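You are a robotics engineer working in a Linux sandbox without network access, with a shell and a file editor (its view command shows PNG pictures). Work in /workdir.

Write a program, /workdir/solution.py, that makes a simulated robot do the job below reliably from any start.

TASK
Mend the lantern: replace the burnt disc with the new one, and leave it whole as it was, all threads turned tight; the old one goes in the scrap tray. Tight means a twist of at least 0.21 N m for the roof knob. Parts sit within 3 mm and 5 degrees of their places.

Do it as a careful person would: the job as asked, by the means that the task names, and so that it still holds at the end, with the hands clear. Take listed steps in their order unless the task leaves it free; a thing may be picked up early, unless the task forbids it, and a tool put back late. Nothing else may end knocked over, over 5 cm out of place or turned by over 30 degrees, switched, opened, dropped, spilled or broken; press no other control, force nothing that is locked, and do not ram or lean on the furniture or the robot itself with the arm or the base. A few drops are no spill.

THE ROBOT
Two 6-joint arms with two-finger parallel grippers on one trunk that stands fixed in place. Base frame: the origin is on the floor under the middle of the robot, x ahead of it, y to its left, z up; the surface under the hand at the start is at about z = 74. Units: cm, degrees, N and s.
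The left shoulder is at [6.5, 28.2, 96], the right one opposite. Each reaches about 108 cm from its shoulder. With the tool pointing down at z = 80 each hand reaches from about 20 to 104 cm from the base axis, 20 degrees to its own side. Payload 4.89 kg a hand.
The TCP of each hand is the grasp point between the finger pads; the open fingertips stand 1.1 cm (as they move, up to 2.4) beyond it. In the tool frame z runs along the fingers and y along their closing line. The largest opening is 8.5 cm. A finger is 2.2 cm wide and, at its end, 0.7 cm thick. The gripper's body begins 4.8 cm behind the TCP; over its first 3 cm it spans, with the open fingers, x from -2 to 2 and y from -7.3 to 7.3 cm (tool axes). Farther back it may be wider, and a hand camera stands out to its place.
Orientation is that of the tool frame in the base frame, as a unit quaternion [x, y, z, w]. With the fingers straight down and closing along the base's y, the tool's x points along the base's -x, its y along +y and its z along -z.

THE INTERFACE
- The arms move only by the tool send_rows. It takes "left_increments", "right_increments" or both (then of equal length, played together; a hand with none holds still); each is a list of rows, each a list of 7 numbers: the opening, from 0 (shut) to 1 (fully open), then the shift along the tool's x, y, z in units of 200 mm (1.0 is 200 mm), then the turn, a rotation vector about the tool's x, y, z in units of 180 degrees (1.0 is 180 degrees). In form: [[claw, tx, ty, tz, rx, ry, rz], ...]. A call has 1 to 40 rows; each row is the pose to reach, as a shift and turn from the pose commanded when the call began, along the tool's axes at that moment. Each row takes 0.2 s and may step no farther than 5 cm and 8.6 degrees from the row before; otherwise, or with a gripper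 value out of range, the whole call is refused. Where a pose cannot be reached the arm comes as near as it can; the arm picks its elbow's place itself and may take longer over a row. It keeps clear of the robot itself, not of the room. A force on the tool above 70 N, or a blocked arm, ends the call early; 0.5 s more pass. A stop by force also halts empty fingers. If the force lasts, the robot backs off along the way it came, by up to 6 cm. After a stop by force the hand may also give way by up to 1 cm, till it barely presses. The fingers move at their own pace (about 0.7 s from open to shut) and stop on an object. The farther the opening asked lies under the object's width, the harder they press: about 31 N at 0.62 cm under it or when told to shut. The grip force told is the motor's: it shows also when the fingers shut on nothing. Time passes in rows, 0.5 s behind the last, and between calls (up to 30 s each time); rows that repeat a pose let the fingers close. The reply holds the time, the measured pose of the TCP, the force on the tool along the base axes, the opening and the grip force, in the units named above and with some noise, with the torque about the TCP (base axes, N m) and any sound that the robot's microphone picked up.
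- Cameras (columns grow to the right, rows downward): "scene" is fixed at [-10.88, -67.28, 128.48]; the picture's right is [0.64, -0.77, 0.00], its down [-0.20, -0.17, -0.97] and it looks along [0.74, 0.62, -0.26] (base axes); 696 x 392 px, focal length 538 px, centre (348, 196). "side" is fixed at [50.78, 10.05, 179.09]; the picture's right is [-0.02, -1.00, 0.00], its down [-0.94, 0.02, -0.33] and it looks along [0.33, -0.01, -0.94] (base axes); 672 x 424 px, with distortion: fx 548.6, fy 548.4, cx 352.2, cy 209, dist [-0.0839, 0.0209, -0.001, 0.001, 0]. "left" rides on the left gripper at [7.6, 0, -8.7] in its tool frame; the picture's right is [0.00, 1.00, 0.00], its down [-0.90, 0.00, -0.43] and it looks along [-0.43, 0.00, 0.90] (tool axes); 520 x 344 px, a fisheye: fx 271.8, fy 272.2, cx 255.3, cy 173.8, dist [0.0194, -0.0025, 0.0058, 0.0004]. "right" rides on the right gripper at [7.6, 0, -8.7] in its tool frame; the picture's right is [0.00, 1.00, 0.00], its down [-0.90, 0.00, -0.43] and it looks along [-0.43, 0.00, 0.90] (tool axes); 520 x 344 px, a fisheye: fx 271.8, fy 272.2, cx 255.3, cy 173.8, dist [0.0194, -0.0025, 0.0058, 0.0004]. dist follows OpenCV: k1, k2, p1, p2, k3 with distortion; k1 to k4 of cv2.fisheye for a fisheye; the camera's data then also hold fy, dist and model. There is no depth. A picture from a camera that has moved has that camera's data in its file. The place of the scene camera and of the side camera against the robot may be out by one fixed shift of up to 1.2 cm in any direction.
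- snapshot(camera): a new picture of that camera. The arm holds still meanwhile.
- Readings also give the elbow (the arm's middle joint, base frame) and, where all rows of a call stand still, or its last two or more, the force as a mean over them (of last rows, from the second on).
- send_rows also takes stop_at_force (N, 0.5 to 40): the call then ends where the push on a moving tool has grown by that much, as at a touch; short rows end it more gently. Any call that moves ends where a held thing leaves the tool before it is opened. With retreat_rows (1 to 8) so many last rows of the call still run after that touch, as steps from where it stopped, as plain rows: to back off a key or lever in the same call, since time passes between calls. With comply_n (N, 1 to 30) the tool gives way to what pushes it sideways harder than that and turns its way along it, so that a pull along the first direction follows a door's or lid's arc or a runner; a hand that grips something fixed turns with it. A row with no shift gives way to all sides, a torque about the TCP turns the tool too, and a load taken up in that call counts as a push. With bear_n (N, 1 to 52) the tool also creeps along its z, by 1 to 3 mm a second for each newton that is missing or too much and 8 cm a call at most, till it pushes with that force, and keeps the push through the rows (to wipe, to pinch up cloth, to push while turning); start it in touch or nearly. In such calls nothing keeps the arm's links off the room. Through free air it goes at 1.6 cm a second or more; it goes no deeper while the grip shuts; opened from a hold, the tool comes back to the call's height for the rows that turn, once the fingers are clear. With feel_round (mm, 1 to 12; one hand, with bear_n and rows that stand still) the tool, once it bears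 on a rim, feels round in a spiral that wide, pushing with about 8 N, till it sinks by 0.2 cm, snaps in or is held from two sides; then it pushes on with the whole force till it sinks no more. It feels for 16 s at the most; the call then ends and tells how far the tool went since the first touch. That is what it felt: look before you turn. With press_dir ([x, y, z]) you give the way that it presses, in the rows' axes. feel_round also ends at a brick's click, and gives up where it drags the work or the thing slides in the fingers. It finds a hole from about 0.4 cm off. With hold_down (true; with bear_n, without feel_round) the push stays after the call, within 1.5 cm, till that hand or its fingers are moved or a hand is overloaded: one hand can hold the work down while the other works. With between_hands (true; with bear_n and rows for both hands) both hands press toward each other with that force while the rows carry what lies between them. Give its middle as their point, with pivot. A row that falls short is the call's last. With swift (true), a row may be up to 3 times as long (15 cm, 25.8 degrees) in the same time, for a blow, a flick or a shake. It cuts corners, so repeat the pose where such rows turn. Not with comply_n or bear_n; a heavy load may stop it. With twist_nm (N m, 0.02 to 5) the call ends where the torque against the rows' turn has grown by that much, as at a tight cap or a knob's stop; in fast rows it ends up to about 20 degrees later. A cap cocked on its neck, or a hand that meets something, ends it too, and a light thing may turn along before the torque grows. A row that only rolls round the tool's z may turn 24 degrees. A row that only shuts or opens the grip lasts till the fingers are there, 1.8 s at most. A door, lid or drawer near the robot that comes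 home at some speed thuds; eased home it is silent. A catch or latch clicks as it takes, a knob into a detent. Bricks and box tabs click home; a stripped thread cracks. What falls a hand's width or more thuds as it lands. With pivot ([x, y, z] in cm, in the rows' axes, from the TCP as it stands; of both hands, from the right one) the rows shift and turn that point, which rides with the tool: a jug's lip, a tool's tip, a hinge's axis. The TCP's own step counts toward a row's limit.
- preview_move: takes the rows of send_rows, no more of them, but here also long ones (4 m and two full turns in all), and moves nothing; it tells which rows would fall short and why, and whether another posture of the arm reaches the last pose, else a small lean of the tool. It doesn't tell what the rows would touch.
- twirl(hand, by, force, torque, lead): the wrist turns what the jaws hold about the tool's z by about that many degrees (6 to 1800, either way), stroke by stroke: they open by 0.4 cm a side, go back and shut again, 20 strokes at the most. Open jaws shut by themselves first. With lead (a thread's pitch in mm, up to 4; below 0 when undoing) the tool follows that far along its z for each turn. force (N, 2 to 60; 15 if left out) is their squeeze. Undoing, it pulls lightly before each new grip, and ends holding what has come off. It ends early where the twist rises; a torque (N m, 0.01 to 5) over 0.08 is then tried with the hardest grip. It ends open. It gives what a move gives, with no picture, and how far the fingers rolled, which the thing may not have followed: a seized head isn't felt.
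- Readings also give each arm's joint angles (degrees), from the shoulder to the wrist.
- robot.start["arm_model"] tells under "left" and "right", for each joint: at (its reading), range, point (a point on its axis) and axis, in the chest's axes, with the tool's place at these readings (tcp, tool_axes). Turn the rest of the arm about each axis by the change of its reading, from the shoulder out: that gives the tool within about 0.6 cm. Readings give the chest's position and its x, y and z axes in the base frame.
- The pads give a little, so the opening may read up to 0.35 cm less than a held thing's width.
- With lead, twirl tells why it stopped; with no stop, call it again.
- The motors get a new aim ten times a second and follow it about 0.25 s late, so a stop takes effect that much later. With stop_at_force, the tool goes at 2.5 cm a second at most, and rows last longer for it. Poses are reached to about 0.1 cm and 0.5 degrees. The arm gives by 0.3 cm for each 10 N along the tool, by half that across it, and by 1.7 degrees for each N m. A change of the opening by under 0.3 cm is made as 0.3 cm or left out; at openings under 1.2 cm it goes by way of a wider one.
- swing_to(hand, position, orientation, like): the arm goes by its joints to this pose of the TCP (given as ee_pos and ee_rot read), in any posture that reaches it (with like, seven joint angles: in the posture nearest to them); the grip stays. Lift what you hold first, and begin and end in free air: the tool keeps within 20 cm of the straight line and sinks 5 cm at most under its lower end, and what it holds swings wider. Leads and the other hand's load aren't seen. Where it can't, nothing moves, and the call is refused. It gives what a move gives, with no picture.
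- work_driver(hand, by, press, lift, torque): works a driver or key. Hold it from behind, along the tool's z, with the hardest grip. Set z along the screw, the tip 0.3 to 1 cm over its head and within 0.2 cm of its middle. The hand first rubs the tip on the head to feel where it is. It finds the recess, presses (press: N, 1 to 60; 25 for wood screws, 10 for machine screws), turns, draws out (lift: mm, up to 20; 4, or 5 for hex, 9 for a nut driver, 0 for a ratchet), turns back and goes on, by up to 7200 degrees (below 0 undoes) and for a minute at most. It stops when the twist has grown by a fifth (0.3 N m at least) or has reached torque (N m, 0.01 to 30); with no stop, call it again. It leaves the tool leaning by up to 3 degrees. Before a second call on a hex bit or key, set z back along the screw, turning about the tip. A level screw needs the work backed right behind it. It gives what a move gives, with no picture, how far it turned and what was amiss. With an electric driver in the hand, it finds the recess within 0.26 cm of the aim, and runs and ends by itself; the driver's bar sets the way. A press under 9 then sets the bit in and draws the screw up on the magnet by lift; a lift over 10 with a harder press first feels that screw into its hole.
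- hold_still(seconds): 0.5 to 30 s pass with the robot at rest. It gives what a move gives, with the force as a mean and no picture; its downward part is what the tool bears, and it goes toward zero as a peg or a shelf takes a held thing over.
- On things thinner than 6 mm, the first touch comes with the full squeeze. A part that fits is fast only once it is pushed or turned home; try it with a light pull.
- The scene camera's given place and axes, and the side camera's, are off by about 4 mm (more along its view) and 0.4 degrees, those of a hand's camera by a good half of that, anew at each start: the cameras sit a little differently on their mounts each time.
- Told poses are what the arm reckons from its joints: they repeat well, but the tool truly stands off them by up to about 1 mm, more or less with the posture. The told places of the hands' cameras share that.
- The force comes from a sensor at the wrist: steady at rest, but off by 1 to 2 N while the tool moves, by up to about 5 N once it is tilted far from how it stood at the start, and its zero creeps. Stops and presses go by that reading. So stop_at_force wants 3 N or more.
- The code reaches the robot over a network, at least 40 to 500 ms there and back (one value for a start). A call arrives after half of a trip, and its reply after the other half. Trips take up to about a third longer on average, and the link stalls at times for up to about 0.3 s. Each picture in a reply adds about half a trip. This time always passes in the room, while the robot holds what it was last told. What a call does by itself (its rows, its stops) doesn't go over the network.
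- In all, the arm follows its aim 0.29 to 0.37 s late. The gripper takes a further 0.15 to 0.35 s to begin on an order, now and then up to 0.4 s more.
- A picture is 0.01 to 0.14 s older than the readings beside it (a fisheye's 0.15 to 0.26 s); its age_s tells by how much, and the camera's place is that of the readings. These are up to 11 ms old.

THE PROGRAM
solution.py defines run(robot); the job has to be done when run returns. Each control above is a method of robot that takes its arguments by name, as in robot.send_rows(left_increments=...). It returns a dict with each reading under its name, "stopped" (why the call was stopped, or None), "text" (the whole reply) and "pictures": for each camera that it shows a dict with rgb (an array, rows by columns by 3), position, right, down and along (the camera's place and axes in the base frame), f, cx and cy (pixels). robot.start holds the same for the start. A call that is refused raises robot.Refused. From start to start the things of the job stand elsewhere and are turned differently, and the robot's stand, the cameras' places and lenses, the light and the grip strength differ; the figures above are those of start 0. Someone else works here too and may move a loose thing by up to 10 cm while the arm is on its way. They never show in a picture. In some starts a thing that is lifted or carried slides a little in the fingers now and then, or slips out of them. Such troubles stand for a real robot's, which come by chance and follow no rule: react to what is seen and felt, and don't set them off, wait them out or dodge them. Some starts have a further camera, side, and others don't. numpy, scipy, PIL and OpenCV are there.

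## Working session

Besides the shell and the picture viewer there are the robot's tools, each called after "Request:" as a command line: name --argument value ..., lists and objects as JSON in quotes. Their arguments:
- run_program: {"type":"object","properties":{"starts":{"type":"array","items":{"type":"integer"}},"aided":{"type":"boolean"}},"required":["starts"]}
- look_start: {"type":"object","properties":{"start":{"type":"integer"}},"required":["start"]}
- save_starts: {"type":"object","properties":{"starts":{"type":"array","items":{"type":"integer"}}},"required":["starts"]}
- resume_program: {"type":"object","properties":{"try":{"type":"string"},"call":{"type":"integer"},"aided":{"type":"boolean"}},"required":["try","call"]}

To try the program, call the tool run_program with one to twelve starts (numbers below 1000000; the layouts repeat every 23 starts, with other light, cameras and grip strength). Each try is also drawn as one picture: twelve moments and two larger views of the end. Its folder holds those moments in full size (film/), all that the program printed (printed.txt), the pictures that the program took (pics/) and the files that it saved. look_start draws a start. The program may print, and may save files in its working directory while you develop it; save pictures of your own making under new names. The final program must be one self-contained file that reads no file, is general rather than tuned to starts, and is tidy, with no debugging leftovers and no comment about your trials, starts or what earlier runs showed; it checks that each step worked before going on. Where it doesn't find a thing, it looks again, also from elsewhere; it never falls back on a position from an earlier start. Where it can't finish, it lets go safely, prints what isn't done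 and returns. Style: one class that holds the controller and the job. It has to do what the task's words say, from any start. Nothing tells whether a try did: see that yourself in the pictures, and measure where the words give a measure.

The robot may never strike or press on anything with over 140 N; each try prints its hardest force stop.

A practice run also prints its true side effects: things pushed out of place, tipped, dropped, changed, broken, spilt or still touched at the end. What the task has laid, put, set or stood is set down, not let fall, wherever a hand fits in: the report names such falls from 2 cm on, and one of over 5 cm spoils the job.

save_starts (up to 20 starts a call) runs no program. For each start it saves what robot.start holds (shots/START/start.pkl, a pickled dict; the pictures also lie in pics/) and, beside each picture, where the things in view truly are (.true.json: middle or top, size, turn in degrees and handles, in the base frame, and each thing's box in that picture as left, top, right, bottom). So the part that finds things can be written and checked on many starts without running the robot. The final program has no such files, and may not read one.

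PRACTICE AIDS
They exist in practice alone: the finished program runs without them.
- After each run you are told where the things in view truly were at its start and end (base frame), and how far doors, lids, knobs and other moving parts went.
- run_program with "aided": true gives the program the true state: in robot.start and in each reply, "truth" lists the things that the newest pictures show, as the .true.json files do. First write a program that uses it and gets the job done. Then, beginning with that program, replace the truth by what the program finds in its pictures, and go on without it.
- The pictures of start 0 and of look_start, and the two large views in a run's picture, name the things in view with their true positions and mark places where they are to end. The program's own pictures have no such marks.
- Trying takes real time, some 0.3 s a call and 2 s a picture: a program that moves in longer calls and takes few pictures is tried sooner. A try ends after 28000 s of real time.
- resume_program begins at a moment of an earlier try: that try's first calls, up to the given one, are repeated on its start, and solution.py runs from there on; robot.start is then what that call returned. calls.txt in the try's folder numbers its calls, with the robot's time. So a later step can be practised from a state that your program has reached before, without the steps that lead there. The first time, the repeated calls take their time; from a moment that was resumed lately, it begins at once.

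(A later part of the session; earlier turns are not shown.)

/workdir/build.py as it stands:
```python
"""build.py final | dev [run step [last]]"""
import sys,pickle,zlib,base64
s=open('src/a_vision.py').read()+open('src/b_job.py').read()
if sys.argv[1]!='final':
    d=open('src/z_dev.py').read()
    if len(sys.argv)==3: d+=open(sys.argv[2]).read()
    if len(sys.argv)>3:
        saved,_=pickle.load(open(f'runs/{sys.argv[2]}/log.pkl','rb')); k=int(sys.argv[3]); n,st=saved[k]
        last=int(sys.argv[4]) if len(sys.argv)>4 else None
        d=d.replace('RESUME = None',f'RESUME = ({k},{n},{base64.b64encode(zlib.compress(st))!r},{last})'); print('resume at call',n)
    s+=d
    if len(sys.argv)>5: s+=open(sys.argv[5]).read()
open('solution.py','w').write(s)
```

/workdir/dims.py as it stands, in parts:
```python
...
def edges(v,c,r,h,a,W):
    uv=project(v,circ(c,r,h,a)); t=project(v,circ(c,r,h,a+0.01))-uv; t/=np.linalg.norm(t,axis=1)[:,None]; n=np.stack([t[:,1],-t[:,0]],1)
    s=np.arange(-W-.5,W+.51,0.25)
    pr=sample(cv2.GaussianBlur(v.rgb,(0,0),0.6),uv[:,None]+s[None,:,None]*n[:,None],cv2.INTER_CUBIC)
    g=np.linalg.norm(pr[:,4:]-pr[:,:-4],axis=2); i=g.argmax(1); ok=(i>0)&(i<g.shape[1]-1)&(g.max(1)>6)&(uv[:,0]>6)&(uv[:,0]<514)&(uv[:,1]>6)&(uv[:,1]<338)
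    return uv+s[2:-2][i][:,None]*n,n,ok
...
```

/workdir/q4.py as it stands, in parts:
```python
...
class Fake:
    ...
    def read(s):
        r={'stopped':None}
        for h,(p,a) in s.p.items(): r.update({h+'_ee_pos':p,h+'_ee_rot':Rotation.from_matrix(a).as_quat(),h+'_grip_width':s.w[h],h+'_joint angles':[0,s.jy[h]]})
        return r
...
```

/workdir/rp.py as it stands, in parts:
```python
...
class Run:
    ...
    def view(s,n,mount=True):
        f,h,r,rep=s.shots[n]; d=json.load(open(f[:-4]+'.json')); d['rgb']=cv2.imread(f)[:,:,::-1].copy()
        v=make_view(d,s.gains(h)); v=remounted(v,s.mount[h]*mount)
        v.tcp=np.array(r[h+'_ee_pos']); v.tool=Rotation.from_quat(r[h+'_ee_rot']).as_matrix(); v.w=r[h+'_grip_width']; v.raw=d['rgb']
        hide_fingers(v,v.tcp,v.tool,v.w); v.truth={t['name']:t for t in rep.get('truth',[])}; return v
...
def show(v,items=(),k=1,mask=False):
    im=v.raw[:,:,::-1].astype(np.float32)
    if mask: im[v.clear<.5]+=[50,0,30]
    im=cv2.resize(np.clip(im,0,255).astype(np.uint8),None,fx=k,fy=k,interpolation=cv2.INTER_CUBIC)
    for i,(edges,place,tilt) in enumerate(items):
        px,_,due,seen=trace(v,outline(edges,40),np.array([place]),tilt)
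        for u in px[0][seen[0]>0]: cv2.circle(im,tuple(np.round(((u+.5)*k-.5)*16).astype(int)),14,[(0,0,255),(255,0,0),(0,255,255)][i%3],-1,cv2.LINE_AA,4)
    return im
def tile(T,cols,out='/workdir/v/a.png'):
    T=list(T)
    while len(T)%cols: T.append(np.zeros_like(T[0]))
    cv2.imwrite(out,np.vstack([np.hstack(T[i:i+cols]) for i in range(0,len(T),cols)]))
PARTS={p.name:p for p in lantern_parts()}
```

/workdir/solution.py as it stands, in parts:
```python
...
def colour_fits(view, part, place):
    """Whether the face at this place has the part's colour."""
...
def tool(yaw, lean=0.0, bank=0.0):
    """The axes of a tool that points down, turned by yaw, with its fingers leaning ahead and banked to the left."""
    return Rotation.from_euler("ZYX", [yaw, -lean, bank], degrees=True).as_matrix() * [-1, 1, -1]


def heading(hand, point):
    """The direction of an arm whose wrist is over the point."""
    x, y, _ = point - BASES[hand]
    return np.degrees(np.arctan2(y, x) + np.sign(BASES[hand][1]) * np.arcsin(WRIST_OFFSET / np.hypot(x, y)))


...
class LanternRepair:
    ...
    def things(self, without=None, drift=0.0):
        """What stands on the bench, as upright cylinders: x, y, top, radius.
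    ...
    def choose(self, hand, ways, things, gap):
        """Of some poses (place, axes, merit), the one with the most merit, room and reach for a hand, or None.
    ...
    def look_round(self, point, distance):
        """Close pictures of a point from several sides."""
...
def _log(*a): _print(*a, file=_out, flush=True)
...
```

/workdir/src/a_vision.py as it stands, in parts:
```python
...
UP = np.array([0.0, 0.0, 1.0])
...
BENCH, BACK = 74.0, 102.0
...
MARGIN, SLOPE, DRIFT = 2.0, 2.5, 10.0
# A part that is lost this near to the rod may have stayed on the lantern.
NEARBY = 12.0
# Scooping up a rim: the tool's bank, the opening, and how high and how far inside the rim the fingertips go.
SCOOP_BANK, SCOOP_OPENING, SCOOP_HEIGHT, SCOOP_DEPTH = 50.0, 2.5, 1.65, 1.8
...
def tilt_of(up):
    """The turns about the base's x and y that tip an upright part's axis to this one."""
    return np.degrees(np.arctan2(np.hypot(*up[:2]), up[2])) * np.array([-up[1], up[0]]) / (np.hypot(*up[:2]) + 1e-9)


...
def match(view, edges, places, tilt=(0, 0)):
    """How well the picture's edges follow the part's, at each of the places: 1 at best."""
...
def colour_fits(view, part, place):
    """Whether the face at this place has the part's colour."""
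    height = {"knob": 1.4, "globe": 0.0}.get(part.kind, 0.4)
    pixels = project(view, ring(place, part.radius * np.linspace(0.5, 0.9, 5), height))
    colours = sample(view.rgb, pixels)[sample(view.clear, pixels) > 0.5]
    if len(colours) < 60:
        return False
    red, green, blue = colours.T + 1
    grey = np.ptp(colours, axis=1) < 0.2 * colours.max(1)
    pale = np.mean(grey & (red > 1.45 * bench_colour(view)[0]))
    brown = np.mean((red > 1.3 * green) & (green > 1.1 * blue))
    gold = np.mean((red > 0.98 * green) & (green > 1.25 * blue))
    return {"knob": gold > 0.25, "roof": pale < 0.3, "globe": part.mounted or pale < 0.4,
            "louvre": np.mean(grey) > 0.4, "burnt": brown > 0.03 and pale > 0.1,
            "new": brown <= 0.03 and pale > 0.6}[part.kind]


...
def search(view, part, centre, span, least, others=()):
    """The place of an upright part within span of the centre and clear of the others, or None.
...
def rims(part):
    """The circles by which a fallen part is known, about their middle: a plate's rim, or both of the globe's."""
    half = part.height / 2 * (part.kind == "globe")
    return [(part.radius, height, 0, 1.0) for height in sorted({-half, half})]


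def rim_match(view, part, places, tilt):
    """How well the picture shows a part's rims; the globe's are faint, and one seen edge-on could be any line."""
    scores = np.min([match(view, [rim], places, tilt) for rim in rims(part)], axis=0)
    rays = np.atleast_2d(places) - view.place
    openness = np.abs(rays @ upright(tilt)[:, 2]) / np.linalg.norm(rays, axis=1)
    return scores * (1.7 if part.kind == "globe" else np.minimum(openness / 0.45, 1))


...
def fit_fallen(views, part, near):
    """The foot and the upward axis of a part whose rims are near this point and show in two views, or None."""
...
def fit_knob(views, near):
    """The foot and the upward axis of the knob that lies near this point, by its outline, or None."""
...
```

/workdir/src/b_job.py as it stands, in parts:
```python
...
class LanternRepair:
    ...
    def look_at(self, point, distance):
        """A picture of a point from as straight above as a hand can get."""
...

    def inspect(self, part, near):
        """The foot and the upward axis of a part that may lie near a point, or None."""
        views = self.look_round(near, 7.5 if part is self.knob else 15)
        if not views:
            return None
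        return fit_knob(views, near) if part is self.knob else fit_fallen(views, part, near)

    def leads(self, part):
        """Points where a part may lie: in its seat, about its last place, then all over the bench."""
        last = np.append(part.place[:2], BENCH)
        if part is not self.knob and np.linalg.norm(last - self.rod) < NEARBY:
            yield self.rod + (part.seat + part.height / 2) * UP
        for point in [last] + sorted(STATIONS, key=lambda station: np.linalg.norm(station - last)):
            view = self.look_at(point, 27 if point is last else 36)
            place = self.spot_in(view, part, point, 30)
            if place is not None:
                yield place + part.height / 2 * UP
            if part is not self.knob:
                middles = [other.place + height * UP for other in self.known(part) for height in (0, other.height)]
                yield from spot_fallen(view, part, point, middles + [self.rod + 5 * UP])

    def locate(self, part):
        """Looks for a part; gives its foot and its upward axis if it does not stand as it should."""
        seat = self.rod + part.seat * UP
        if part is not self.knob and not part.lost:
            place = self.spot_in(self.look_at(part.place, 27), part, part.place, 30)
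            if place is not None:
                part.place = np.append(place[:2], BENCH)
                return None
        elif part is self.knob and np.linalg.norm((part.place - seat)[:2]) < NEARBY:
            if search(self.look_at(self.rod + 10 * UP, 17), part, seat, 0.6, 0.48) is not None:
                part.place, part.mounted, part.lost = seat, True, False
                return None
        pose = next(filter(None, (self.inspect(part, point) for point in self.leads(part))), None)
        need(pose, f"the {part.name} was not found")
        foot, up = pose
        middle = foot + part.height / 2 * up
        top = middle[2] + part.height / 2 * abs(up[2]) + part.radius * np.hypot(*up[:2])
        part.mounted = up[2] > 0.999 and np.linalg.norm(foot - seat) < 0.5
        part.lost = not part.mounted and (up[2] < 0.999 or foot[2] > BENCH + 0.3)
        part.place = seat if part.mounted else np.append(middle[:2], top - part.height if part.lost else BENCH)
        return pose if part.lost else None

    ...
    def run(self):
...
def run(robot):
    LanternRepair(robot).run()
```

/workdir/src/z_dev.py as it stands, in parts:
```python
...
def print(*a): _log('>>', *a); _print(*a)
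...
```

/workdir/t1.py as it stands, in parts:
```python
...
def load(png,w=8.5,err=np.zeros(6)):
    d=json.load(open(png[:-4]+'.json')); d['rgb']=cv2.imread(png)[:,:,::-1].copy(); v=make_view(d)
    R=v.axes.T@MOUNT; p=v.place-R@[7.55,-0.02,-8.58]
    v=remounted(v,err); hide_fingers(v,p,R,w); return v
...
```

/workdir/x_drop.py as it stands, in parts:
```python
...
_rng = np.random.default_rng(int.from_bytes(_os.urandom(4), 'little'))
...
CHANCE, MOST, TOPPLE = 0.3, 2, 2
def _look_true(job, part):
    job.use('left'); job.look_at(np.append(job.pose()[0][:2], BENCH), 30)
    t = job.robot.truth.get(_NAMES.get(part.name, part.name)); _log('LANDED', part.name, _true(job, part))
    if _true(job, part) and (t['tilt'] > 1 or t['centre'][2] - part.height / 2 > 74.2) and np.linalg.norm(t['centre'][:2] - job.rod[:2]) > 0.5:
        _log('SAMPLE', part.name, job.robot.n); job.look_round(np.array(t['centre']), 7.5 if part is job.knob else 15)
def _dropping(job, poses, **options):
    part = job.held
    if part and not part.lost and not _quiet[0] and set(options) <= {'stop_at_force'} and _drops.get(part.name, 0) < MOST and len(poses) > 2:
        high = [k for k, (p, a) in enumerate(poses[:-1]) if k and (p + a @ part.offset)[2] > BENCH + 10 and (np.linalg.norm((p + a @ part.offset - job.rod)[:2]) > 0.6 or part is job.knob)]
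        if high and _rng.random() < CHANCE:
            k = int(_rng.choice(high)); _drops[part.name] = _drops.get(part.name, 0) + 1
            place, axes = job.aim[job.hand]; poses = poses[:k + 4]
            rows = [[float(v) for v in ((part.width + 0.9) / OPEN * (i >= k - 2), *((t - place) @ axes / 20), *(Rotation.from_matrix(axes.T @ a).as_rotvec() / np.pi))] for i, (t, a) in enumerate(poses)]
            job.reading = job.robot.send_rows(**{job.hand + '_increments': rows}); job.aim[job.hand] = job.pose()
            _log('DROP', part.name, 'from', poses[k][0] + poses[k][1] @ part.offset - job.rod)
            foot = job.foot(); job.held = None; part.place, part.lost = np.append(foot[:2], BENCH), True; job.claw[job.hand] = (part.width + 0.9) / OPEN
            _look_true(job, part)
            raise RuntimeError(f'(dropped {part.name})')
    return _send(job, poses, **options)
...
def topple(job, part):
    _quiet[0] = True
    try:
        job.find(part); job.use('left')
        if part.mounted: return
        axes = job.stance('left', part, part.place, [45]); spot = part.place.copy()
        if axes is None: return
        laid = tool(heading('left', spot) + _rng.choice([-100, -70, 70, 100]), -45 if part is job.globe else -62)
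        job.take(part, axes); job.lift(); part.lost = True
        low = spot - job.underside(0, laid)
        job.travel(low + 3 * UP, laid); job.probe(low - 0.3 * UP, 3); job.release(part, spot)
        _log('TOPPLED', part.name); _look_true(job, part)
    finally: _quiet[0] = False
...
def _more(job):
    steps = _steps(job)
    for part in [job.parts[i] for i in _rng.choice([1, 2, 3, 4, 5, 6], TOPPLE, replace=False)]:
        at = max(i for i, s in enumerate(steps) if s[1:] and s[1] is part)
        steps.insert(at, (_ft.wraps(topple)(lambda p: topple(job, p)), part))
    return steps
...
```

```bash
cd /workdir && python3 - <<'EOF'
def rep(s,a,b,n=1):
    assert s.count(a)==n,(a,s.count(a)); return s.replace(a,b)
s=open('src/a_vision.py').read()
s=rep(s,'''# A part that is lost this near to the rod may have stayed on the lantern.
NEARBY = 12.0
''','')
open('src/a_vision.py','w').write(s)
s=open('src/b_job.py').read()
s=rep(s,'''    def leads(self, part):
        """Points where a part may lie: in its seat, about its last place, then all over the bench."""
        last = np.append(part.place[:2], BENCH)
        if part is not self.knob and np.linalg.norm(last - self.rod) < NEARBY:
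            yield self.rod + (part.seat + part.height / 2) * UP
''','''    def on_rod(self, part, least):
        """Looks whether a part that was last known near the rod shows on the lantern, with at least this match."""
        if np.linalg.norm((part.place - self.rod)[:2]) > 16:
            return False
        return search(self.look_at(self.rod + 10 * UP, 17), part, self.rod + part.seat * UP, 0.6, least) is not None

    def leads(self, part):
        """Points where a part may lie: on the lantern, about its last place, then all over the bench."""
        last = np.append(part.place[:2], BENCH)
        if part is not self.knob and self.on_rod(part, 0.3):
            yield self.rod + (part.seat + part.height / 2) * UP
''')
s=rep(s,'''        elif part is self.knob and np.linalg.norm((part.place - seat)[:2]) < NEARBY:
            if search(self.look_at(self.rod + 10 * UP, 17), part, seat, 0.6, 0.48) is not None:
                part.place, part.mounted, part.lost = seat, True, False
                return None
''','''        if part is self.knob and self.on_rod(part, 0.48):
            part.place, part.mounted, part.lost = seat, True, False
            return None
''')
open('src/b_job.py','w').write(s)
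EOF
cat > d8.py <<'EOF'
from ds import *
for nm in ('017_start49','017_start54','017_start56','017_start48'):
    r=run(nm); L=r.text.split('\n'); shots=sorted(r.shots)
    for i,l in enumerate(L):
        m=re.search(r'^\s*(\d+).*locate\(globe\) \[',l)
        if m and any('slipped' in x or 'dropped globe' in x for x in L[i-8:i]):
            n=[s for s in shots if s>int(m[1])][0]; v=r.view(n); p=PARTS['globe']; seat=r.rod+p.seat*UP
            for p.mounted in (False,True):
                s=search(v,p,seat,.6,.2); print(nm,n,p.mounted,s,None if s is None else match(v,p.edges,s),v.truth.get('lantern globe',{}).get('centre'))
EOF
python3 d8.py
```

```text
017_start49 131 False None None [85.9, 20.0, 83.0]
017_start49 131 True [85.94 20.03 78.16] [0.6] [85.9, 20.0, 83.0]
017_start54 121 False None None [86.0, 14.8, 83.0]
017_start54 121 True [86.03 14.86 78.23] [0.63] [86.0, 14.8, 83.0]
017_start56 77 False None None [86.0, 19.9, 83.0]
017_start56 77 True [85.97 19.81 78.43] [0.59] [86.0, 19.9, 83.0]
017_start48 151 False None None [86.1, 19.9, 83.0]
017_start48 151 True [86.16 19.87 78.25] [0.72] [86.1, 19.9, 83.0]
```

```bash
cd /workdir && sed -i 's/"globe": part.mounted or pale < 0.4,/"globe": place[2] > BENCH + 2 or pale < 0.4,/' src/a_vision.py && cat > d9.py <<'EOF'
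from ds import *
pos,neg=pickle.load(open('ds.pkl','rb'))
# knob on its top; louvres looked for at the seat while they lie elsewhere
c=pos[23]; r=run(c['run']); print(fit_knob([r.view(n) for n in c['close']],c['mid']),c['mid'])
for i in (0,1,37,44,36):
    c=pos[i]; r=run(c['run']); p=PARTS[c['part']]; o=fit_fallen([r.view(n) for n in c['close']],p,r.rod+(p.seat+p.height/2)*UP)
    print(i,c['part'],o if o is None else (o[0]+p.height/2*o[1]-c['mid']))
EOF
python3 d9.py
python3 - <<'EOF'
s=open('/workdir/x_drop.py').read()
s=s.replace("""        laid = tool(heading('left', spot) + _rng.choice([-100, -70, 70, 100]), -45 if part is job.globe else -62)
""","""        lays = [tool(yaw, -45 if part is job.globe else -51) for yaw in range(0, 360, 15)]
        way = job.choose('left', [(spot + (9 if part is job.globe else part.radius + 2) * UP, lay, 3 * _rng.random()) for lay in lays], job.things(part), 2.0)
        if way is None: return
        laid = way[1]
""").replace("[1, 2, 3, 4, 5, 6], TOPPLE, replace=False)","[0, 1, 2, 3, 4, 5, 6], TOPPLE, replace=False, p=[.15, .05, .3, .25, .05, .05, .15])")
s=s.replace("""        _log('SAMPLE', part.name, job.robot.n); job.look_round(np.array(t['centre']), 7.5 if part is job.knob else 15)""","        _log('SAMPLE', part.name, job.robot.n)")
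s=s.replace("or part is job.knob)]",")]")
open('/workdir/x_drop.py','w').write(s)
EOF
python3 build.py final && cp solution.py final_a.py && python3 -c "import ast;ast.parse(open('solution.py').read())" && wc -l solution.py && awk 'length>120' solution.py | wc -l
```

```text
(array([90.85, 38.87, 76.2 ]), array([ 0.,  0., -1.])) [90.9 38.9 75.1]
0 medium louvre None
1 large louvre [9.64 4.59 2.15]
37 large louvre [10.24  2.34  2.1 ]
44 large louvre [10.01  1.86  2.2 ]
36 burnt disc [8.4  7.83 1.02]
1324 solution.py
0
```

```bash
cd /workdir && cat > d9.py <<'EOF'
from ds import *
pos,neg=pickle.load(open('ds.pkl','rb')); T=[]
for i in (1,37,44,36):
    c=pos[i]; r=run(c['run']); p=PARTS[c['part']]; V=[r.view(n) for n in c['close']]; o=fit_fallen(V,p,r.rod+(p.seat+p.height/2)*UP)
    m=o[0]+p.edges[0][1]*o[1]; t=tilt_of(o[1])
    print(i,c['part'],o[0]-r.rod,t,[rim_match(v,p,m,t)[0].round(2) for v in V])
    if i in (1,36): T+=[show(v,[(rims(p),m,t)]) for v in V]
tile(T,3)
EOF
python3 d9.py
```

```text
1 large louvre [ 0.93 -0.56  4.87] [3.53 9.52] [np.float64(0.43), np.float64(0.65), np.float64(0.59)]
37 large louvre [ 1.04 -0.7   4.84] [ 7.38 12.08] [np.float64(0.62), np.float64(0.59), np.float64(0.61)]
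44 large louvre [ 0.41 -1.17  4.83] [11.91  3.86] [np.float64(0.54), np.float64(0.72), np.float64(0.52)]
36 burnt disc [-0.25  0.04  5.42] [ 77.08 160.21] [np.float64(0.71), np.float64(0.57), np.float64(0.73)]
```

View /workdir/v/a.png

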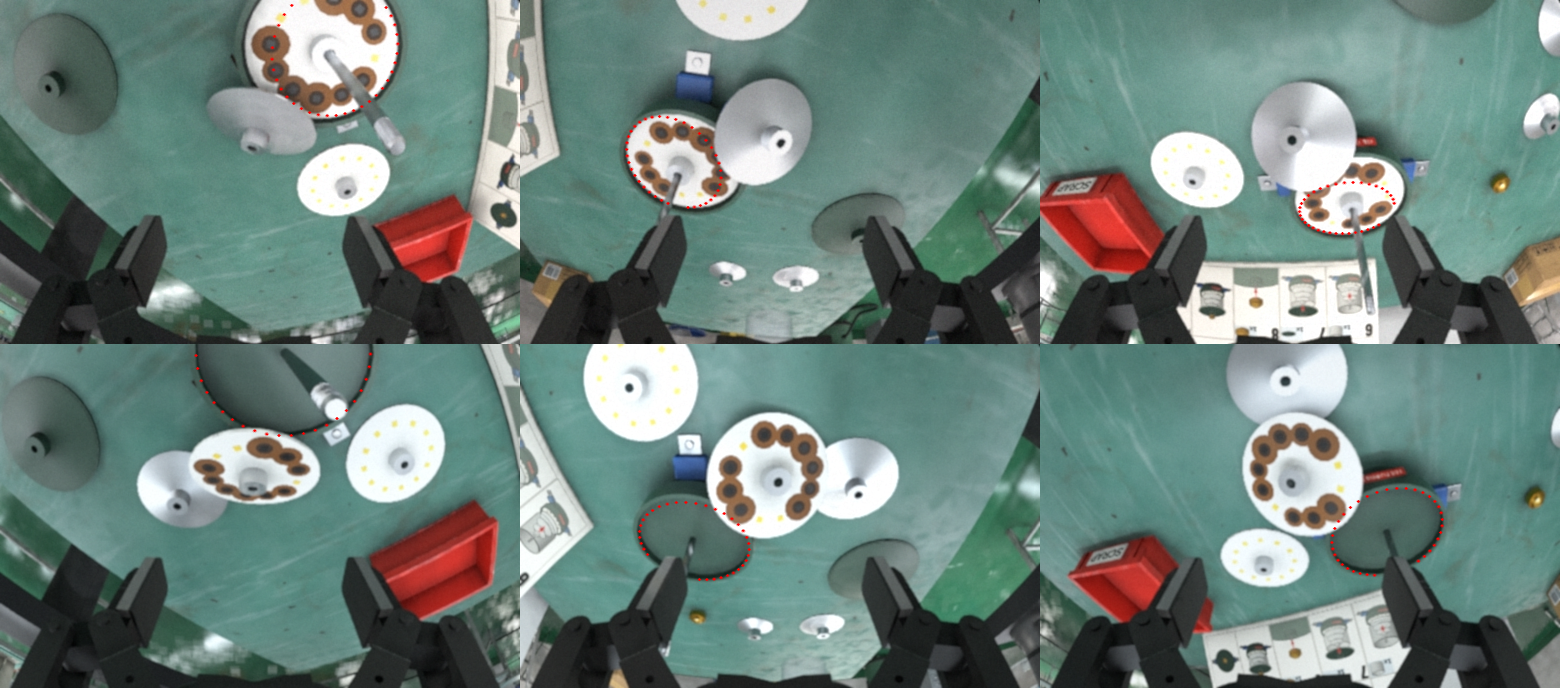

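```bash
cd /workdir && python3 - <<'EOF'
def rep(s,a,b,n=1):
    assert s.count(a)==n,(a,s.count(a)); return s.replace(a,b)
s=open('src/b_job.py').read()
a=s.index('    def inspect'); b=s.index('    def on_rod')
s=s[:a]+'''    def inspect(self, part, near):
        """The foot and the upward axis of a part that may lie near a point, or None.

        Rims of other things are told apart by their colour, or because the rod would pass through the part.
        """
        views = self.look_round(near, 7.5 if part is self.knob else 15)
        if not views:
            return None
        if part is self.knob:
            return fit_knob(views, near)
        pose = fit_fallen(views, part, near)
        if pose is None:
            return None
        foot, up = pose
        pierced = np.linalg.norm((foot - self.rod)[:2]) < part.radius - 1
        if up[2] < 0.9:
            return None if pierced else pose
        sunk = pierced and foot[2] < BENCH + part.seat - 0.4
        return pose if not sunk and any(colour_fits(view, part, foot) for view in views) else None

'''+s[b:]
open('src/b_job.py','w').write(s)
EOF
python3 build.py dev x_drop.py && python3 -c "import ast;ast.parse(open('solution.py').read())"
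```

```text
(no output)
```

Request:
run_program --starts '[58,59,60,61,62,63,64,65,69,70,71,72]' --aided true

```text
start 58: the program ran to its end; ended at 1508 s after 469 calls; force stops 0; side effects: none; picture: runs/018_start58/film.png
truly, at the start (base frame, cm): new disc middle [73.1, 1.8, 74.9], turned 71.0 degrees; large louvre middle [86.0, 20.0, 81.1], turned -90.0 degrees; medium louvre middle [86.0, 20.0, 83.7], turned -90.0 degrees; lantern globe middle [86.0, 20.0, 83.0], turned -90.0 degrees; lantern roof middle [86.0, 20.0, 89.1], turned -90.0 degrees; roof knob middle [86.0, 20.0, 91.5], turned -90.0 degrees; burnt disc middle [86.0, 20.0, 78.9], turned -90.0 degrees; scrap tray top [91.0, -18.5, 74.4], turned -90.0 degrees
truly, at the end (base frame, cm): new disc middle [86.1, 20.0, 78.9], turned 61.0 degrees; large louvre middle [86.1, 20.0, 81.1], turned -75.0 degrees; medium louvre middle [86.0, 20.0, 83.7], turned -47.0 degrees; small louvre middle [86.1, 20.0, 86.3], turned -67.0 degrees; lantern globe middle [86.0, 20.1, 83.0], turned 91.0 degrees; lantern roof middle [86.1, 20.0, 89.1], turned -90.0 degrees; roof knob middle [86.0, 20.0, 91.5], turned -77.0 degrees; burnt disc middle [91.5, -18.4, 75.3], turned -89.0 degrees; scrap tray top [91.0, -18.5, 74.4], turned -90.0 degrees
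(dropped globe)
(dropped large louvre)
(dropped new disc)
(dropped medium louvre)
(dropped small louvre)
the globe did not come to stand where it should
The lantern is mended, and the burnt disc lies in the scrap tray.

start 59: the program ran to its end; ended at 1185 s after 474 calls; force stops 0; side effects: none; picture: runs/018_start59/film.png
truly, at the start (base frame, cm): new disc middle [89.0, 6.1, 74.9], turned -144.0 degrees; large louvre middle [86.0, 25.0, 81.1], turned -90.0 degrees; medium louvre middle [86.0, 25.0, 83.7], turned -90.0 degrees; lantern globe middle [86.0, 25.0, 83.0], turned -90.0 degrees; lantern roof middle [86.0, 25.0, 89.1], turned -90.0 degrees; roof knob middle [86.0, 25.0, 91.5], turned -90.0 degrees; burnt disc middle [86.0, 25.0, 78.9], turned -90.0 degrees; scrap tray top [91.0, -13.5, 74.4], turned -90.0 degrees
truly, at the end (base frame, cm): new disc middle [89.0, 6.1, 74.9], turned -144.0 degrees; large louvre middle [86.0, 25.0, 81.1], turned -90.0 degrees; medium louvre middle [86.0, 25.0, 83.7], turned -90.0 degrees; small louvre middle [86.0, 25.0, 86.3], turned -90.0 degrees; lantern globe middle [86.0, 25.0, 83.0], turned -90.0 degrees; lantern roof middle [86.0, 25.0, 89.1], turned -90.0 degrees; roof knob middle [89.5, 49.1, 75.2], turned 172.0 degrees; burnt disc middle [86.0, 25.0, 78.9], turned -90.0 degrees; scrap tray top [91.0, -13.5, 74.4], turned -90.0 degrees
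the knob slipped out of the fingers
the knob does not stand up
the knob does not stand up
the knob does not stand up
the knob does not stand up
the knob slipped out of the fingers
Not done: remove the knob, remove the roof, remove the globe, remove the small louvre, remove the medium louvre, remove the large louvre, remove the burnt disc, install the new disc, install the large louvre, install the medium louvre, topple the small louvre, install the small louvre, install the globe, topple the roof, install the roof, install the knob, scrap the burnt disc

start 60: the program ran to its end; ended at 1967 s after 595 calls; force stops 0; side effects: none; picture: runs/018_start60/film.png
truly, at the start (base frame, cm): new disc middle [72.7, 8.2, 74.9], turned 146.0 degrees; large louvre middle [86.0, 20.0, 81.1], turned -90.0 degrees; medium louvre middle [86.0, 20.0, 83.7], turned -90.0 degrees; lantern globe middle [86.0, 20.0, 83.0], turned -90.0 degrees; lantern roof middle [86.0, 20.0, 89.1], turned -90.0 degrees; roof knob middle [86.0, 20.0, 91.5], turned -90.0 degrees; burnt disc middle [86.0, 20.0, 78.9], turned -90.0 degrees; scrap tray top [91.0, -18.5, 74.4], turned -90.0 degrees
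truly, at the end (base frame, cm): new disc middle [85.9, 20.0, 78.9], turned 151.0 degrees; large louvre middle [86.0, 20.0, 81.1], turned -85.0 degrees; medium louvre middle [86.0, 20.0, 83.7], turned -90.0 degrees; small louvre middle [86.0, 19.9, 86.3], turned -89.0 degrees; lantern globe middle [86.0, 20.0, 83.0], turned 125.0 degrees; lantern roof middle [86.1, 20.0, 89.1], turned -118.0 degrees; roof knob middle [86.0, 20.0, 91.5], turned -73.0 degrees; burnt disc middle [91.9, -46.7, 74.9], turned 148.0 degrees; scrap tray top [91.0, -18.5, 74.4], turned -90.0 degrees; scrap tray middle [91.0, -18.5, 76.7], turned -90.0 degrees
(dropped roof)
(dropped burnt disc)
(dropped large louvre)
(dropped globe)
(dropped globe)
the burnt disc did not come to stand where it should
the burnt disc did not come to stand where it should
the burnt disc did not come to stand where it should
(dropped burnt disc)
the burnt disc did not come to stand where it should
the burnt disc did not come to stand where it should
the burnt disc did not come to stand where it should
the burnt disc did not come to stand where it should
the fingers met something on their way to the burnt disc
the fingers met something on their way to the burnt disc
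Not done: scrap the burnt disc

start 61: the program ran to its end; ended at 1588 s after 487 calls; force stops 0; side effects: none; picture: runs/018_start61/film.png
truly, at the start (base frame, cm): new disc middle [88.9, 1.3, 74.9], turned -132.0 degrees; large louvre middle [86.0, 20.0, 81.1], turned -90.0 degrees; medium louvre middle [86.0, 20.0, 83.7], turned -90.0 degrees; lantern globe middle [86.0, 20.0, 83.0], turned -90.0 degrees; lantern roof middle [86.0, 20.0, 89.1], turned -90.0 degrees; roof knob middle [86.0, 20.0, 91.5], turned -90.0 degrees; burnt disc middle [86.0, 20.0, 78.9], turned -90.0 degrees; scrap tray top [91.0, -18.5, 74.4], turned -90.0 degrees
truly, at the end (base frame, cm): new disc middle [86.0, 20.0, 78.9], turned -148.0 degrees; large louvre middle [86.1, 20.0, 81.1], turned -163.0 degrees; medium louvre middle [86.1, 20.0, 83.7], turned -73.0 degrees; small louvre middle [86.0, 20.0, 86.3], turned -164.0 degrees; lantern globe middle [86.0, 20.0, 83.0], turned -100.0 degrees; lantern roof middle [86.0, 20.0, 89.1], turned -90.0 degrees; roof knob middle [86.0, 20.0, 91.5], turned 37.0 degrees; burnt disc middle [91.2, -18.6, 75.3], turned -82.0 degrees; scrap tray top [91.0, -18.5, 74.4], turned -90.0 degrees
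(dropped knob)
(dropped small louvre)
the burnt disc slipped out of the fingers
(dropped large louvre)
The lantern is mended, and the burnt disc lies in the scrap tray.

start 62: the program ran to its end; ended at 1736 s after 523 calls; force stops 0; side effects: none; picture: runs/018_start62/film.png
truly, at the start (base frame, cm): new disc middle [66.1, 7.9, 74.9], turned 129.0 degrees; large louvre middle [86.0, 20.0, 81.1], turned -90.0 degrees; medium louvre middle [86.0, 20.0, 83.7], turned -90.0 degrees; lantern globe middle [86.0, 20.0, 83.0], turned -90.0 degrees; lantern roof middle [86.0, 20.0, 89.1], turned -90.0 degrees; roof knob middle [86.0, 20.0, 91.5], turned -90.0 degrees; burnt disc middle [86.0, 20.0, 78.9], turned -90.0 degrees; scrap tray top [91.0, -18.5, 74.4], turned -90.0 degrees
truly, at the end (base frame, cm): new disc middle [86.1, 19.9, 78.9], turned 88.0 degrees; large louvre middle [86.0, 20.0, 81.1], turned -89.0 degrees; medium louvre middle [86.1, 20.0, 83.7], turned -74.0 degrees; small louvre middle [83.5, 30.0, 75.9], turned -81.0 degrees; lantern globe middle [66.0, 72.0, 78.7], turned -87.0 degrees; lantern roof middle [61.0, 30.0, 75.3], turned -90.0 degrees; roof knob middle [90.1, 44.1, 75.1], turned -69.0 degrees; burnt disc middle [65.0, -27.0, 74.9], turned -90.0 degrees; scrap tray top [91.0, -18.5, 74.4], turned -90.0 degrees
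(dropped knob)
the knob slipped out of the fingers
the knob does not stand up
the knob slipped out of the fingers
(dropped new disc)
the fingers met something on their way to the new disc
(dropped medium louvre)
(dropped small louvre)
no hand gets at the fallen small louvre
no hand gets at the fallen small louvre
no hand gets at the fallen small louvre
no hand gets at the fallen small louvre
no hand gets at the fallen small louvre
Not done: install the small louvre, install the globe, install the roof, topple the knob, install the knob, topple the burnt disc, scrap the burnt disc

start 63: the program ran to its end; ended at 1122 s after 363 calls; force stops 0; side effects: none; picture: runs/018_start63/film.png
truly, at the start (base frame, cm): new disc middle [70.1, -9.1, 74.9], turned -127.0 degrees; large louvre middle [86.0, 10.0, 81.1], turned -90.0 degrees; medium louvre middle [86.0, 10.0, 83.7], turned -90.0 degrees; lantern globe middle [86.0, 10.0, 83.0], turned -90.0 degrees; lantern roof middle [86.0, 10.0, 89.1], turned -90.0 degrees; roof knob middle [86.0, 10.0, 91.5], turned -90.0 degrees; burnt disc middle [86.0, 10.0, 78.9], turned -90.0 degrees; scrap tray top [91.0, -28.5, 74.4], turned -90.0 degrees
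truly, at the end (base frame, cm): new disc middle [86.0, 10.0, 78.9], turned -126.0 degrees; large louvre middle [86.0, 10.0, 81.1], turned -81.0 degrees; medium louvre middle [86.1, 10.0, 83.7], turned -80.0 degrees; small louvre middle [86.0, 10.0, 86.3], turned 27.0 degrees; lantern globe middle [86.0, 10.0, 83.0], turned -128.0 degrees; lantern roof middle [86.1, 10.0, 89.1], turned -80.0 degrees; roof knob middle [86.0, 10.0, 91.5], turned -80.0 degrees; burnt disc middle [91.0, -28.4, 75.3], turned -88.0 degrees; scrap tray top [91.0, -28.5, 74.4], turned -90.0 degrees
(dropped small louvre)
The lantern is mended, and the burnt disc lies in the scrap tray.

start 64: the program ran to its end; ended at 1766 s after 572 calls; force stops 0; side effects: ln knob was dropped, not set down; ln hat was dropped, not set down; ln large was dropped, not set down; ln burnt was dropped, not set down; picture: runs/018_start64/film.png
truly, at the start (base frame, cm): new disc middle [76.6, -0.4, 74.9], turned -93.0 degrees; large louvre middle [86.0, 20.0, 81.1], turned -90.0 degrees; medium louvre middle [86.0, 20.0, 83.7], turned -90.0 degrees; lantern globe middle [86.0, 20.0, 83.0], turned -90.0 degrees; lantern roof middle [86.0, 20.0, 89.1], turned -90.0 degrees; roof knob middle [86.0, 20.0, 91.5], turned -90.0 degrees; burnt disc middle [86.0, 20.0, 78.9], turned -90.0 degrees; scrap tray top [91.0, -18.5, 74.4], turned -90.0 degrees
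truly, at the end (base frame, cm): new disc middle [86.1, 20.0, 78.9], turned -93.0 degrees; large louvre middle [86.0, 20.0, 81.1], turned -74.0 degrees; medium louvre middle [86.0, 20.0, 83.7], turned -87.0 degrees; small louvre middle [86.0, 19.9, 86.3], turned -29.0 degrees; lantern globe middle [86.0, 20.1, 83.0], turned -86.0 degrees; lantern roof middle [86.0, 20.0, 89.1], turned 61.0 degrees; roof knob middle [103.9, 28.9, 75.6], turned -83.0 degrees; burnt disc middle [58.1, 6.1, 74.9], turned 16.0 degrees; scrap tray top [91.0, -18.5, 74.4], turned -90.0 degrees
(dropped roof)
(dropped large louvre)
(dropped burnt disc)
(dropped small louvre)
no hand gets at the fallen small louvre
(dropped roof)
(dropped knob)
(dropped knob)
the knob was not found
the knob was not found
the knob was not found
the knob was not found
Not done: install the knob, topple the burnt disc, scrap the burnt disc

start 65: the program ran to its end; ended at 1922 s after 627 calls; force stops 0; side effects: none; picture: runs/018_start65/film.png
truly, at the start (base frame, cm): new disc middle [86.6, 0.1, 74.9], turned 79.0 degrees; large louvre middle [86.0, 20.0, 81.1], turned -90.0 degrees; medium louvre middle [86.0, 20.0, 83.7], turned -90.0 degrees; small louvre middle [86.0, 20.0, 86.3], turned -90.0 degrees; lantern globe middle [86.0, 20.0, 83.0], turned -90.0 degrees; lantern roof middle [86.0, 20.0, 89.1], turned -90.0 degrees; roof knob middle [86.0, 20.0, 91.5], turned -90.0 degrees; burnt disc middle [86.0, 20.0, 78.9], turned -90.0 degrees; scrap tray top [91.0, -18.5, 74.4], turned -90.0 degrees
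truly, at the end (base frame, cm): new disc middle [86.0, 20.0, 78.9], turned 75.0 degrees; large louvre middle [86.0, 20.0, 81.1], turned -89.0 degrees; medium louvre middle [86.0, 19.9, 83.7], turned -90.0 degrees; small louvre middle [86.1, 20.0, 86.3], turned 115.0 degrees; lantern globe middle [86.0, 19.9, 83.0], turned 80.0 degrees; lantern roof middle [86.0, 19.9, 89.1], turned -90.0 degrees; roof knob middle [86.0, 20.0, 91.5], turned 42.0 degrees; burnt disc middle [91.3, -17.9, 75.3], turned -82.0 degrees; scrap tray top [91.0, -18.5, 74.4], turned -90.0 degrees
the burnt disc slipped out of the fingers
(dropped small louvre)
(dropped small louvre)
(dropped knob)
the burnt disc did not come to stand where it should
the burnt disc did not come to stand where it should
the burnt disc did not come to stand where it should
the burnt disc did not come to stand where it should
the burnt disc did not come to stand where it should
the burnt disc did not come to stand where it should
The lantern is mended, and the burnt disc lies in the scrap tray.

start 69: the program ran to its end; ended at 458 s after 180 calls; force stops 0; side effects: none; picture: runs/018_start69/film.png
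truly, at the start (base frame, cm): new disc middle [83.5, 6.6, 74.9], turned -160.0 degrees; large louvre middle [86.0, 25.0, 81.1], turned -90.0 degrees; medium louvre middle [86.0, 25.0, 83.7], turned -90.0 degrees; lantern globe middle [86.0, 25.0, 83.0], turned -90.0 degrees; lantern roof middle [86.0, 25.0, 89.1], turned -90.0 degrees; roof knob middle [86.0, 25.0, 91.5], turned -90.0 degrees; burnt disc middle [86.0, 25.0, 78.9], turned -90.0 degrees; scrap tray top [91.0, -13.5, 74.4], turned -90.0 degrees
truly, at the end (base frame, cm): new disc middle [83.5, 6.6, 74.9], turned -160.0 degrees; large louvre middle [86.0, 25.0, 81.1], turned -90.0 degrees; medium louvre middle [86.0, 25.0, 83.7], turned -90.0 degrees; small louvre middle [86.0, 25.0, 86.3], turned -90.0 degrees; lantern globe middle [86.0, 25.0, 83.0], turned -90.0 degrees; lantern roof middle [86.0, 25.0, 89.1], turned -90.0 degrees; roof knob middle [107.5, 42.8, 75.1], turned 56.0 degrees; burnt disc middle [86.0, 25.0, 78.9], turned -90.0 degrees; scrap tray top [91.0, -13.5, 74.4], turned -90.0 degrees
(dropped knob)
the knob was not found
the knob was not found
the knob was not found
the knob was not found
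the knob was not found
Not done: remove the knob, remove the roof, remove the globe, remove the small louvre, remove the medium louvre, remove the large louvre, remove the burnt disc, install the new disc, install the large louvre, install the medium louvre, install the small louvre, topple the globe, install the globe, install the roof, topple the knob, install the knob, scrap the burnt disc

start 70: the program ran to its end; ended at 1531 s after 550 calls; force stops 0; side effects: none; picture: runs/018_start70/film.png
truly, at the start (base frame, cm): new disc middle [63.7, 18.1, 74.9], turned -159.0 degrees; large louvre middle [86.0, 20.0, 81.1], turned -90.0 degrees; medium louvre middle [86.0, 20.0, 83.7], turned -90.0 degrees; lantern globe middle [86.0, 20.0, 83.0], turned -90.0 degrees; lantern roof middle [86.0, 20.0, 89.1], turned -90.0 degrees; roof knob middle [86.0, 20.0, 91.5], turned -90.0 degrees; burnt disc middle [86.0, 20.0, 78.9], turned -90.0 degrees; scrap tray top [91.0, -18.5, 74.4], turned -90.0 degrees
truly, at the end (base frame, cm): new disc middle [86.0, 19.9, 78.9], turned -164.0 degrees; large louvre middle [86.0, 20.0, 81.1], turned -89.0 degrees; medium louvre middle [86.1, 20.0, 83.7], turned -89.0 degrees; small louvre middle [86.1, 20.0, 86.3], turned -90.0 degrees; lantern globe middle [86.0, 20.1, 83.0], turned -88.0 degrees; lantern roof middle [86.0, 20.0, 89.1], turned 26.0 degrees; roof knob middle [89.0, 30.2, 75.2], turned -105.0 degrees; burnt disc middle [59.9, -4.0, 74.9], turned -90.0 degrees; scrap tray top [91.0, -18.5, 74.4], turned -90.0 degrees
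the globe is no longer where it was seen
(dropped knob)
the knob was not found
the knob was not found
the knob was not found
the knob was not found
the knob was not found
Not done: install the knob, scrap the burnt disc

start 71: the program ran to its end; ended at 1999 s after 602 calls; force stops 0; side effects: none; picture: runs/018_start71/film.png
truly, at the start (base frame, cm): new disc middle [68.4, 13.5, 74.9], turned -111.0 degrees; large louvre middle [86.0, 20.0, 81.1], turned -90.0 degrees; medium louvre middle [86.0, 20.0, 83.7], turned -90.0 degrees; lantern globe middle [86.0, 20.0, 83.0], turned -90.0 degrees; lantern roof middle [86.0, 20.0, 89.1], turned -90.0 degrees; roof knob middle [86.0, 20.0, 91.5], turned -90.0 degrees; burnt disc middle [86.0, 20.0, 78.9], turned -90.0 degrees; scrap tray top [91.0, -18.5, 74.4], turned -90.0 degrees
truly, at the end (base frame, cm): new disc middle [86.0, 20.1, 78.9], turned -119.0 degrees; large louvre middle [86.0, 19.9, 81.1], turned 88.0 degrees; medium louvre middle [86.0, 20.0, 83.7], turned 94.0 degrees; small louvre middle [85.9, 20.0, 86.3], turned 17.0 degrees; lantern globe middle [86.1, 20.0, 83.0], turned -88.0 degrees; lantern roof middle [86.0, 20.0, 89.1], turned 16.0 degrees; roof knob middle [108.8, 20.7, 75.1], turned 175.0 degrees; burnt disc middle [98.0, 3.0, 74.9], turned -75.0 degrees; scrap tray top [91.0, -18.5, 74.4], turned -90.0 degrees
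(dropped roof)
(dropped large louvre)
(dropped new disc)
(dropped new disc)
(dropped large louvre)
(dropped medium louvre)
(dropped knob)
the knob was not found
the knob was not found
the knob was not found
the knob was not found
the knob was not found
Not done: install the knob, topple the burnt disc, scrap the burnt disc

start 72: the program ran to its end; ended at 1720 s after 497 calls; force stops 0; side effects: none; picture: runs/018_start72/film.png
truly, at the start (base frame, cm): new disc middle [73.3, 5.8, 74.9], turned -76.0 degrees; large louvre middle [86.0, 20.0, 81.1], turned -90.0 degrees; medium louvre middle [86.0, 20.0, 83.7], turned -90.0 degrees; lantern globe middle [86.0, 20.0, 83.0], turned -90.0 degrees; lantern roof middle [86.0, 20.0, 89.1], turned -90.0 degrees; roof knob middle [86.0, 20.0, 91.5], turned -90.0 degrees; burnt disc middle [86.0, 20.0, 78.9], turned -90.0 degrees; scrap tray top [91.0, -18.5, 74.4], turned -90.0 degrees
truly, at the end (base frame, cm): new disc middle [86.1, 20.0, 78.9], turned -90.0 degrees; large louvre middle [86.0, 19.9, 81.1], turned -89.0 degrees; medium louvre middle [86.0, 19.9, 83.7], turned 90.0 degrees; small louvre middle [86.0, 20.0, 86.3], turned -118.0 degrees; lantern globe middle [86.1, 20.0, 83.0], turned -138.0 degrees; lantern roof middle [86.0, 19.9, 89.1], turned -90.0 degrees; roof knob middle [86.0, 20.0, 91.5], turned -73.0 degrees; burnt disc middle [91.1, -18.8, 75.3], turned -89.0 degrees; scrap tray top [91.0, -18.5, 74.4], turned -90.0 degrees
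(dropped globe)
(dropped medium louvre)
(dropped small louvre)
no hand gets at the fallen small louvre
The lantern is mended, and the burnt disc lies in the scrap tray.
```

```bash
cd /workdir; grep -nE "inspect|>>|reach_for|turn_knob|stand_up|probe|grip\(0|lower|sense" runs/018_start59/dev.txt | sed -n 7,62p | cut -c1-200
```

```text
28:  40   99.3     probe([85.99 25.   94.52], 5) -> True at [85.95 25.05 93.52] F [-0.5, 0.6, -1.8] Tz 0.0 w 2.95
31:  44  110.4     probe([85.99 25.   94.63], 5) -> True at [85.95 25.02 93.62] F [-0.9, 0.4, -2.0] Tz 0.0 w 2.95
34:  48  121.8     probe([85.99 25.   94.73], 5) -> False at [85.95 25.01 94.78] F [0.0, 0.1, -1.7] Tz -0.01 w 2.95
35:  49  123.8     probe([85.99 25.   96.28], 15) -> False at [85.96 25.   96.32] F [-0.8, 0.5, -1.7] Tz -0.01 w 2.95
39:>> the knob slipped out of the fingers
43:  53  133.4     probe([88.01 37.09 97.53], 15) -> False at [87.96 37.1  97.49] F [-0.2, 0.4, -0.5] Tz -0.03 w 1.69
48:  66  157.3     inspect(knob, [94.73 69.5  75.1 ]) -> mid [94.61 69.44 75.1 ] tilt 0.0 up [ 0.  0. -1.] TRUE [94.6, 69.4, 75.1] zc-h/2 74.00 yaw 143.0 tilt 180
50:  66  157.3   turn_knob([94.61 69.44 76.2 ], [ 0.  0. -1.]) [left]
51:  66  157.3     reach_for(knob, [144]) -> left [93.71 68.68 76.7 ] yaw40/lean40/bank-0
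53:  69  165.5     probe([93.71 68.68 76.7 ], 6) -> False at [93.68 68.68 76.66] F [-1.7, 2.2, -0.2] Tz -0.25 w 5.0
54:  70  167.6     grip(0) ->  at [93.68 68.69 76.67] F [-1.6, 2.2, -0.1] Tz -0.24 w 3.1
55:  71  171.5     probe([93.71 68.68 80.7 ], 15) -> False at [93.76 68.68 80.72] F [-2.0, 2.3, -1.6] Tz -0.28 w 3.1
56:  73  179.2     probe([88.82 49.   75.4 ], 4) -> True at [88.9  49.   76.66] F [-0.9, 2.0, -0.4] Tz -0.16 w 3.1
60:  84  203.1     inspect(knob, [90.15 49.   75.1 ]) -> mid [90.07 48.98 75.1 ] tilt 0.0 up [ 0. -0. -1.] TRUE [90.1, 49.0, 75.1] zc-h/2 74.00 yaw 104.0 tilt 180
62:  84  203.1   turn_knob([90.07 48.98 76.2 ], [ 0. -0. -1.]) [left]
63:  84  203.1     reach_for(knob, [144]) -> left [88.9  48.98 76.7 ] yaw0/lean40/bank0
65:  87  211.3     probe([88.9  48.98 76.7 ], 6) -> False at [88.93 48.96 76.69] F [-0.8, 1.0, -0.8] Tz -0.09 w 5.0
66:  88  213.4     grip(0) ->  at [88.93 48.97 76.73] F [-0.2, 1.8, -0.1] Tz -0.12 w 2.95
67:  89  217.3     probe([88.9  48.98 80.7 ], 15) -> False at [88.86 48.99 80.69] F [-0.5, 1.6, -2.0] Tz -0.14 w 2.95
68:  91  223.2     probe([88.82 49.   75.4 ], 4) -> True at [88.82 49.04 76.73] F [-0.3, 1.8, -0.3] Tz -0.15 w 2.95
72: 102  247.3     inspect(knob, [90.  49.  75.1]) -> mid [89.92 49.   75.1 ] tilt 0.0 up [ 0. -0. -1.] TRUE [89.9, 49.0, 75.1] zc-h/2 74.00 yaw 114.0 tilt 180
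74: 102  247.3   turn_knob([89.92 49.   76.2 ], [ 0. -0. -1.]) [left]
75: 102  247.3     reach_for(knob, [144]) -> left [88.74 49.   76.7 ] yaw0/lean40/bank0
77: 105  255.5     probe([88.74 49.   76.7 ], 6) -> False at [88.74 49.02 76.73] F [-0.8, 1.8, -0.6] Tz -0.16 w 5.0
78: 106  257.7     grip(0) ->  at [88.73 49.02 76.73] F [-0.6, 2.0, -0.4] Tz -0.18 w 2.95
79: 107  261.6     probe([88.74 49.   80.7 ], 15) -> False at [88.82 49.01 80.68] F [-0.3, 1.9, -2.2] Tz -0.18 w 2.95
80: 109  267.6     probe([88.82 49.   75.4 ], 4) -> True at [88.87 49.02 76.73] F [0.2, 2.0, 0.3] Tz -0.14 w 2.95
84: 120  291.6     inspect(knob, [90.15 49.   75.1 ]) -> mid [90.07 49.   75.1 ] tilt 0.0 up [ 0. -0. -1.] TRUE [90.1, 49.0, 75.1] zc-h/2 74.00 yaw 114.0 tilt 180
86: 120  291.6   turn_knob([90.07 49.   76.2 ], [ 0. -0. -1.]) [left]
87: 120  291.6     reach_for(knob, [144]) -> left [89.17 48.24 76.7 ] yaw40/lean40/bank-0
89: 123  300.2     probe([89.17 48.24 76.7 ], 6) -> False at [89.14 48.2  76.71] F [-2.5, 2.2, -0.7] Tz -0.29 w 5.0
90: 124  302.3     grip(0) ->  at [89.14 48.2  76.71] F [-2.3, 1.9, -0.6] Tz -0.27 w 2.95
91: 125  306.2     probe([89.17 48.24 80.7 ], 15) -> False at [89.22 48.26 80.71] F [-1.8, 2.9, -1.9] Tz -0.32 w 2.95
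92: 127  313.4     probe([88.82 49.   75.4 ], 4) -> True at [88.91 49.02 76.71] F [-0.4, 2.5, -0.6] Tz -0.21 w 2.95
96: 138  337.4     inspect(knob, [90.38 49.08 75.1 ]) -> mid [90.23 49.01 75.1 ] tilt 0.0 up [-0.  0. -1.] TRUE [90.3, 49.0, 75.1] zc-h/2 74.00 yaw 68.0 tilt 180
98: 138  337.4   turn_knob([90.23 49.01 76.2 ], [-0.  0. -1.]) [left]
99: 138  337.4     reach_for(knob, [144]) -> left [89.05 49.01 76.7 ] yaw0/lean40/bank0
101: 141  345.7     probe([89.05 49.01 76.7 ], 6) -> False at [89.07 49.02 76.75] F [-0.9, 1.8, -1.0] Tz -0.12 w 5.0
102: 142  347.2     grip(0) ->  at [89.07 49.02 76.76] F [-1.0, 1.6, -0.9] Tz -0.08 w 2.95
103: 143  351.1     probe([89.05 49.01 80.7 ], 15) -> False at [89.07 49.01 80.73] F [-0.5, 1.8, -1.5] Tz -0.16 w 2.95
104: 145  357.0     probe([88.82 49.   75.4 ], 4) -> True at [88.85 48.94 76.76] F [-0.9, 2.0, -0.5] Tz -0.15 w 2.95
106:>> the knob does not stand up
109: 148  363.5     probe([88.81 48.99 85.22], 15) -> False at [88.79 48.97 85.24] F [-0.9, 1.8, -1.3] Tz -0.16 w 4.79
113: 157  384.7     inspect(knob, [90.04 48.92 75.1 ]) -> mid [90.01 48.91 75.1 ] tilt 0.0 up [ 0. -0. -1.] TRUE [90.0, 48.9, 75.1] zc-h/2 74.00 yaw 68.0 tilt 180
115: 157  384.7   turn_knob([90.01 48.91 76.2 ], [ 0. -0. -1.]) [left]
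116: 157  384.7     reach_for(knob, [144]) -> left [88.83 48.91 76.7 ] yaw0/lean40/bank0
118: 160  392.9     probe([88.83 48.91 76.7 ], 6) -> False at [88.82 48.92 76.72] F [-0.6, 1.6, -0.2] Tz -0.13 w 5.0
119: 161  395.1     grip(0) ->  at [88.81 48.92 76.72] F [-0.5, 1.4, 0.1] Tz -0.12 w 2.95
120: 162  399.0     probe([88.83 48.91 80.7 ], 15) -> False at [88.84 48.94 80.69] F [0.1, 1.8, -2.0] Tz -0.15 w 2.95
121: 164  405.0     probe([88.82 49.   75.4 ], 4) -> True at [88.86 49.02 76.71] F [-0.3, 1.8, -0.4] Tz -0.11 w 2.95
125: 175  429.0     inspect(knob, [90.15 49.02 75.1 ]) -> mid [90.03 49.02 75.1 ] tilt 0.0 up [ 0.  0. -1.] TRUE [90.1, 49.0, 75.1] zc-h/2 74.00 yaw 68.0 tilt 180
127: 175  429.0   turn_knob([90.03 49.02 76.2 ], [ 0.  0. -1.]) [left]
128: 175  429.0     reach_for(knob, [144]) -> left [88.85 49.02 76.7 ] yaw0/lean40/bank0
130: 178  437.4     probe([88.85 49.02 76.7 ], 6) -> False at [88.85 49.01 76.67] F [-0.2, 1.8, -0.4] Tz -0.15 w 5.0
131: 179  439.8     grip(0) ->  at [88.85 49.01 76.67] F [-0.2, 1.8, -0.4] Tz -0.15 w 2.95
132: 180  443.7     probe([88.85 49.02 80.7 ], 15) -> False at [88.85 49.04 80.67] F [-0.2, 2.0, -1.2] Tz -0.16 w 2.95
```

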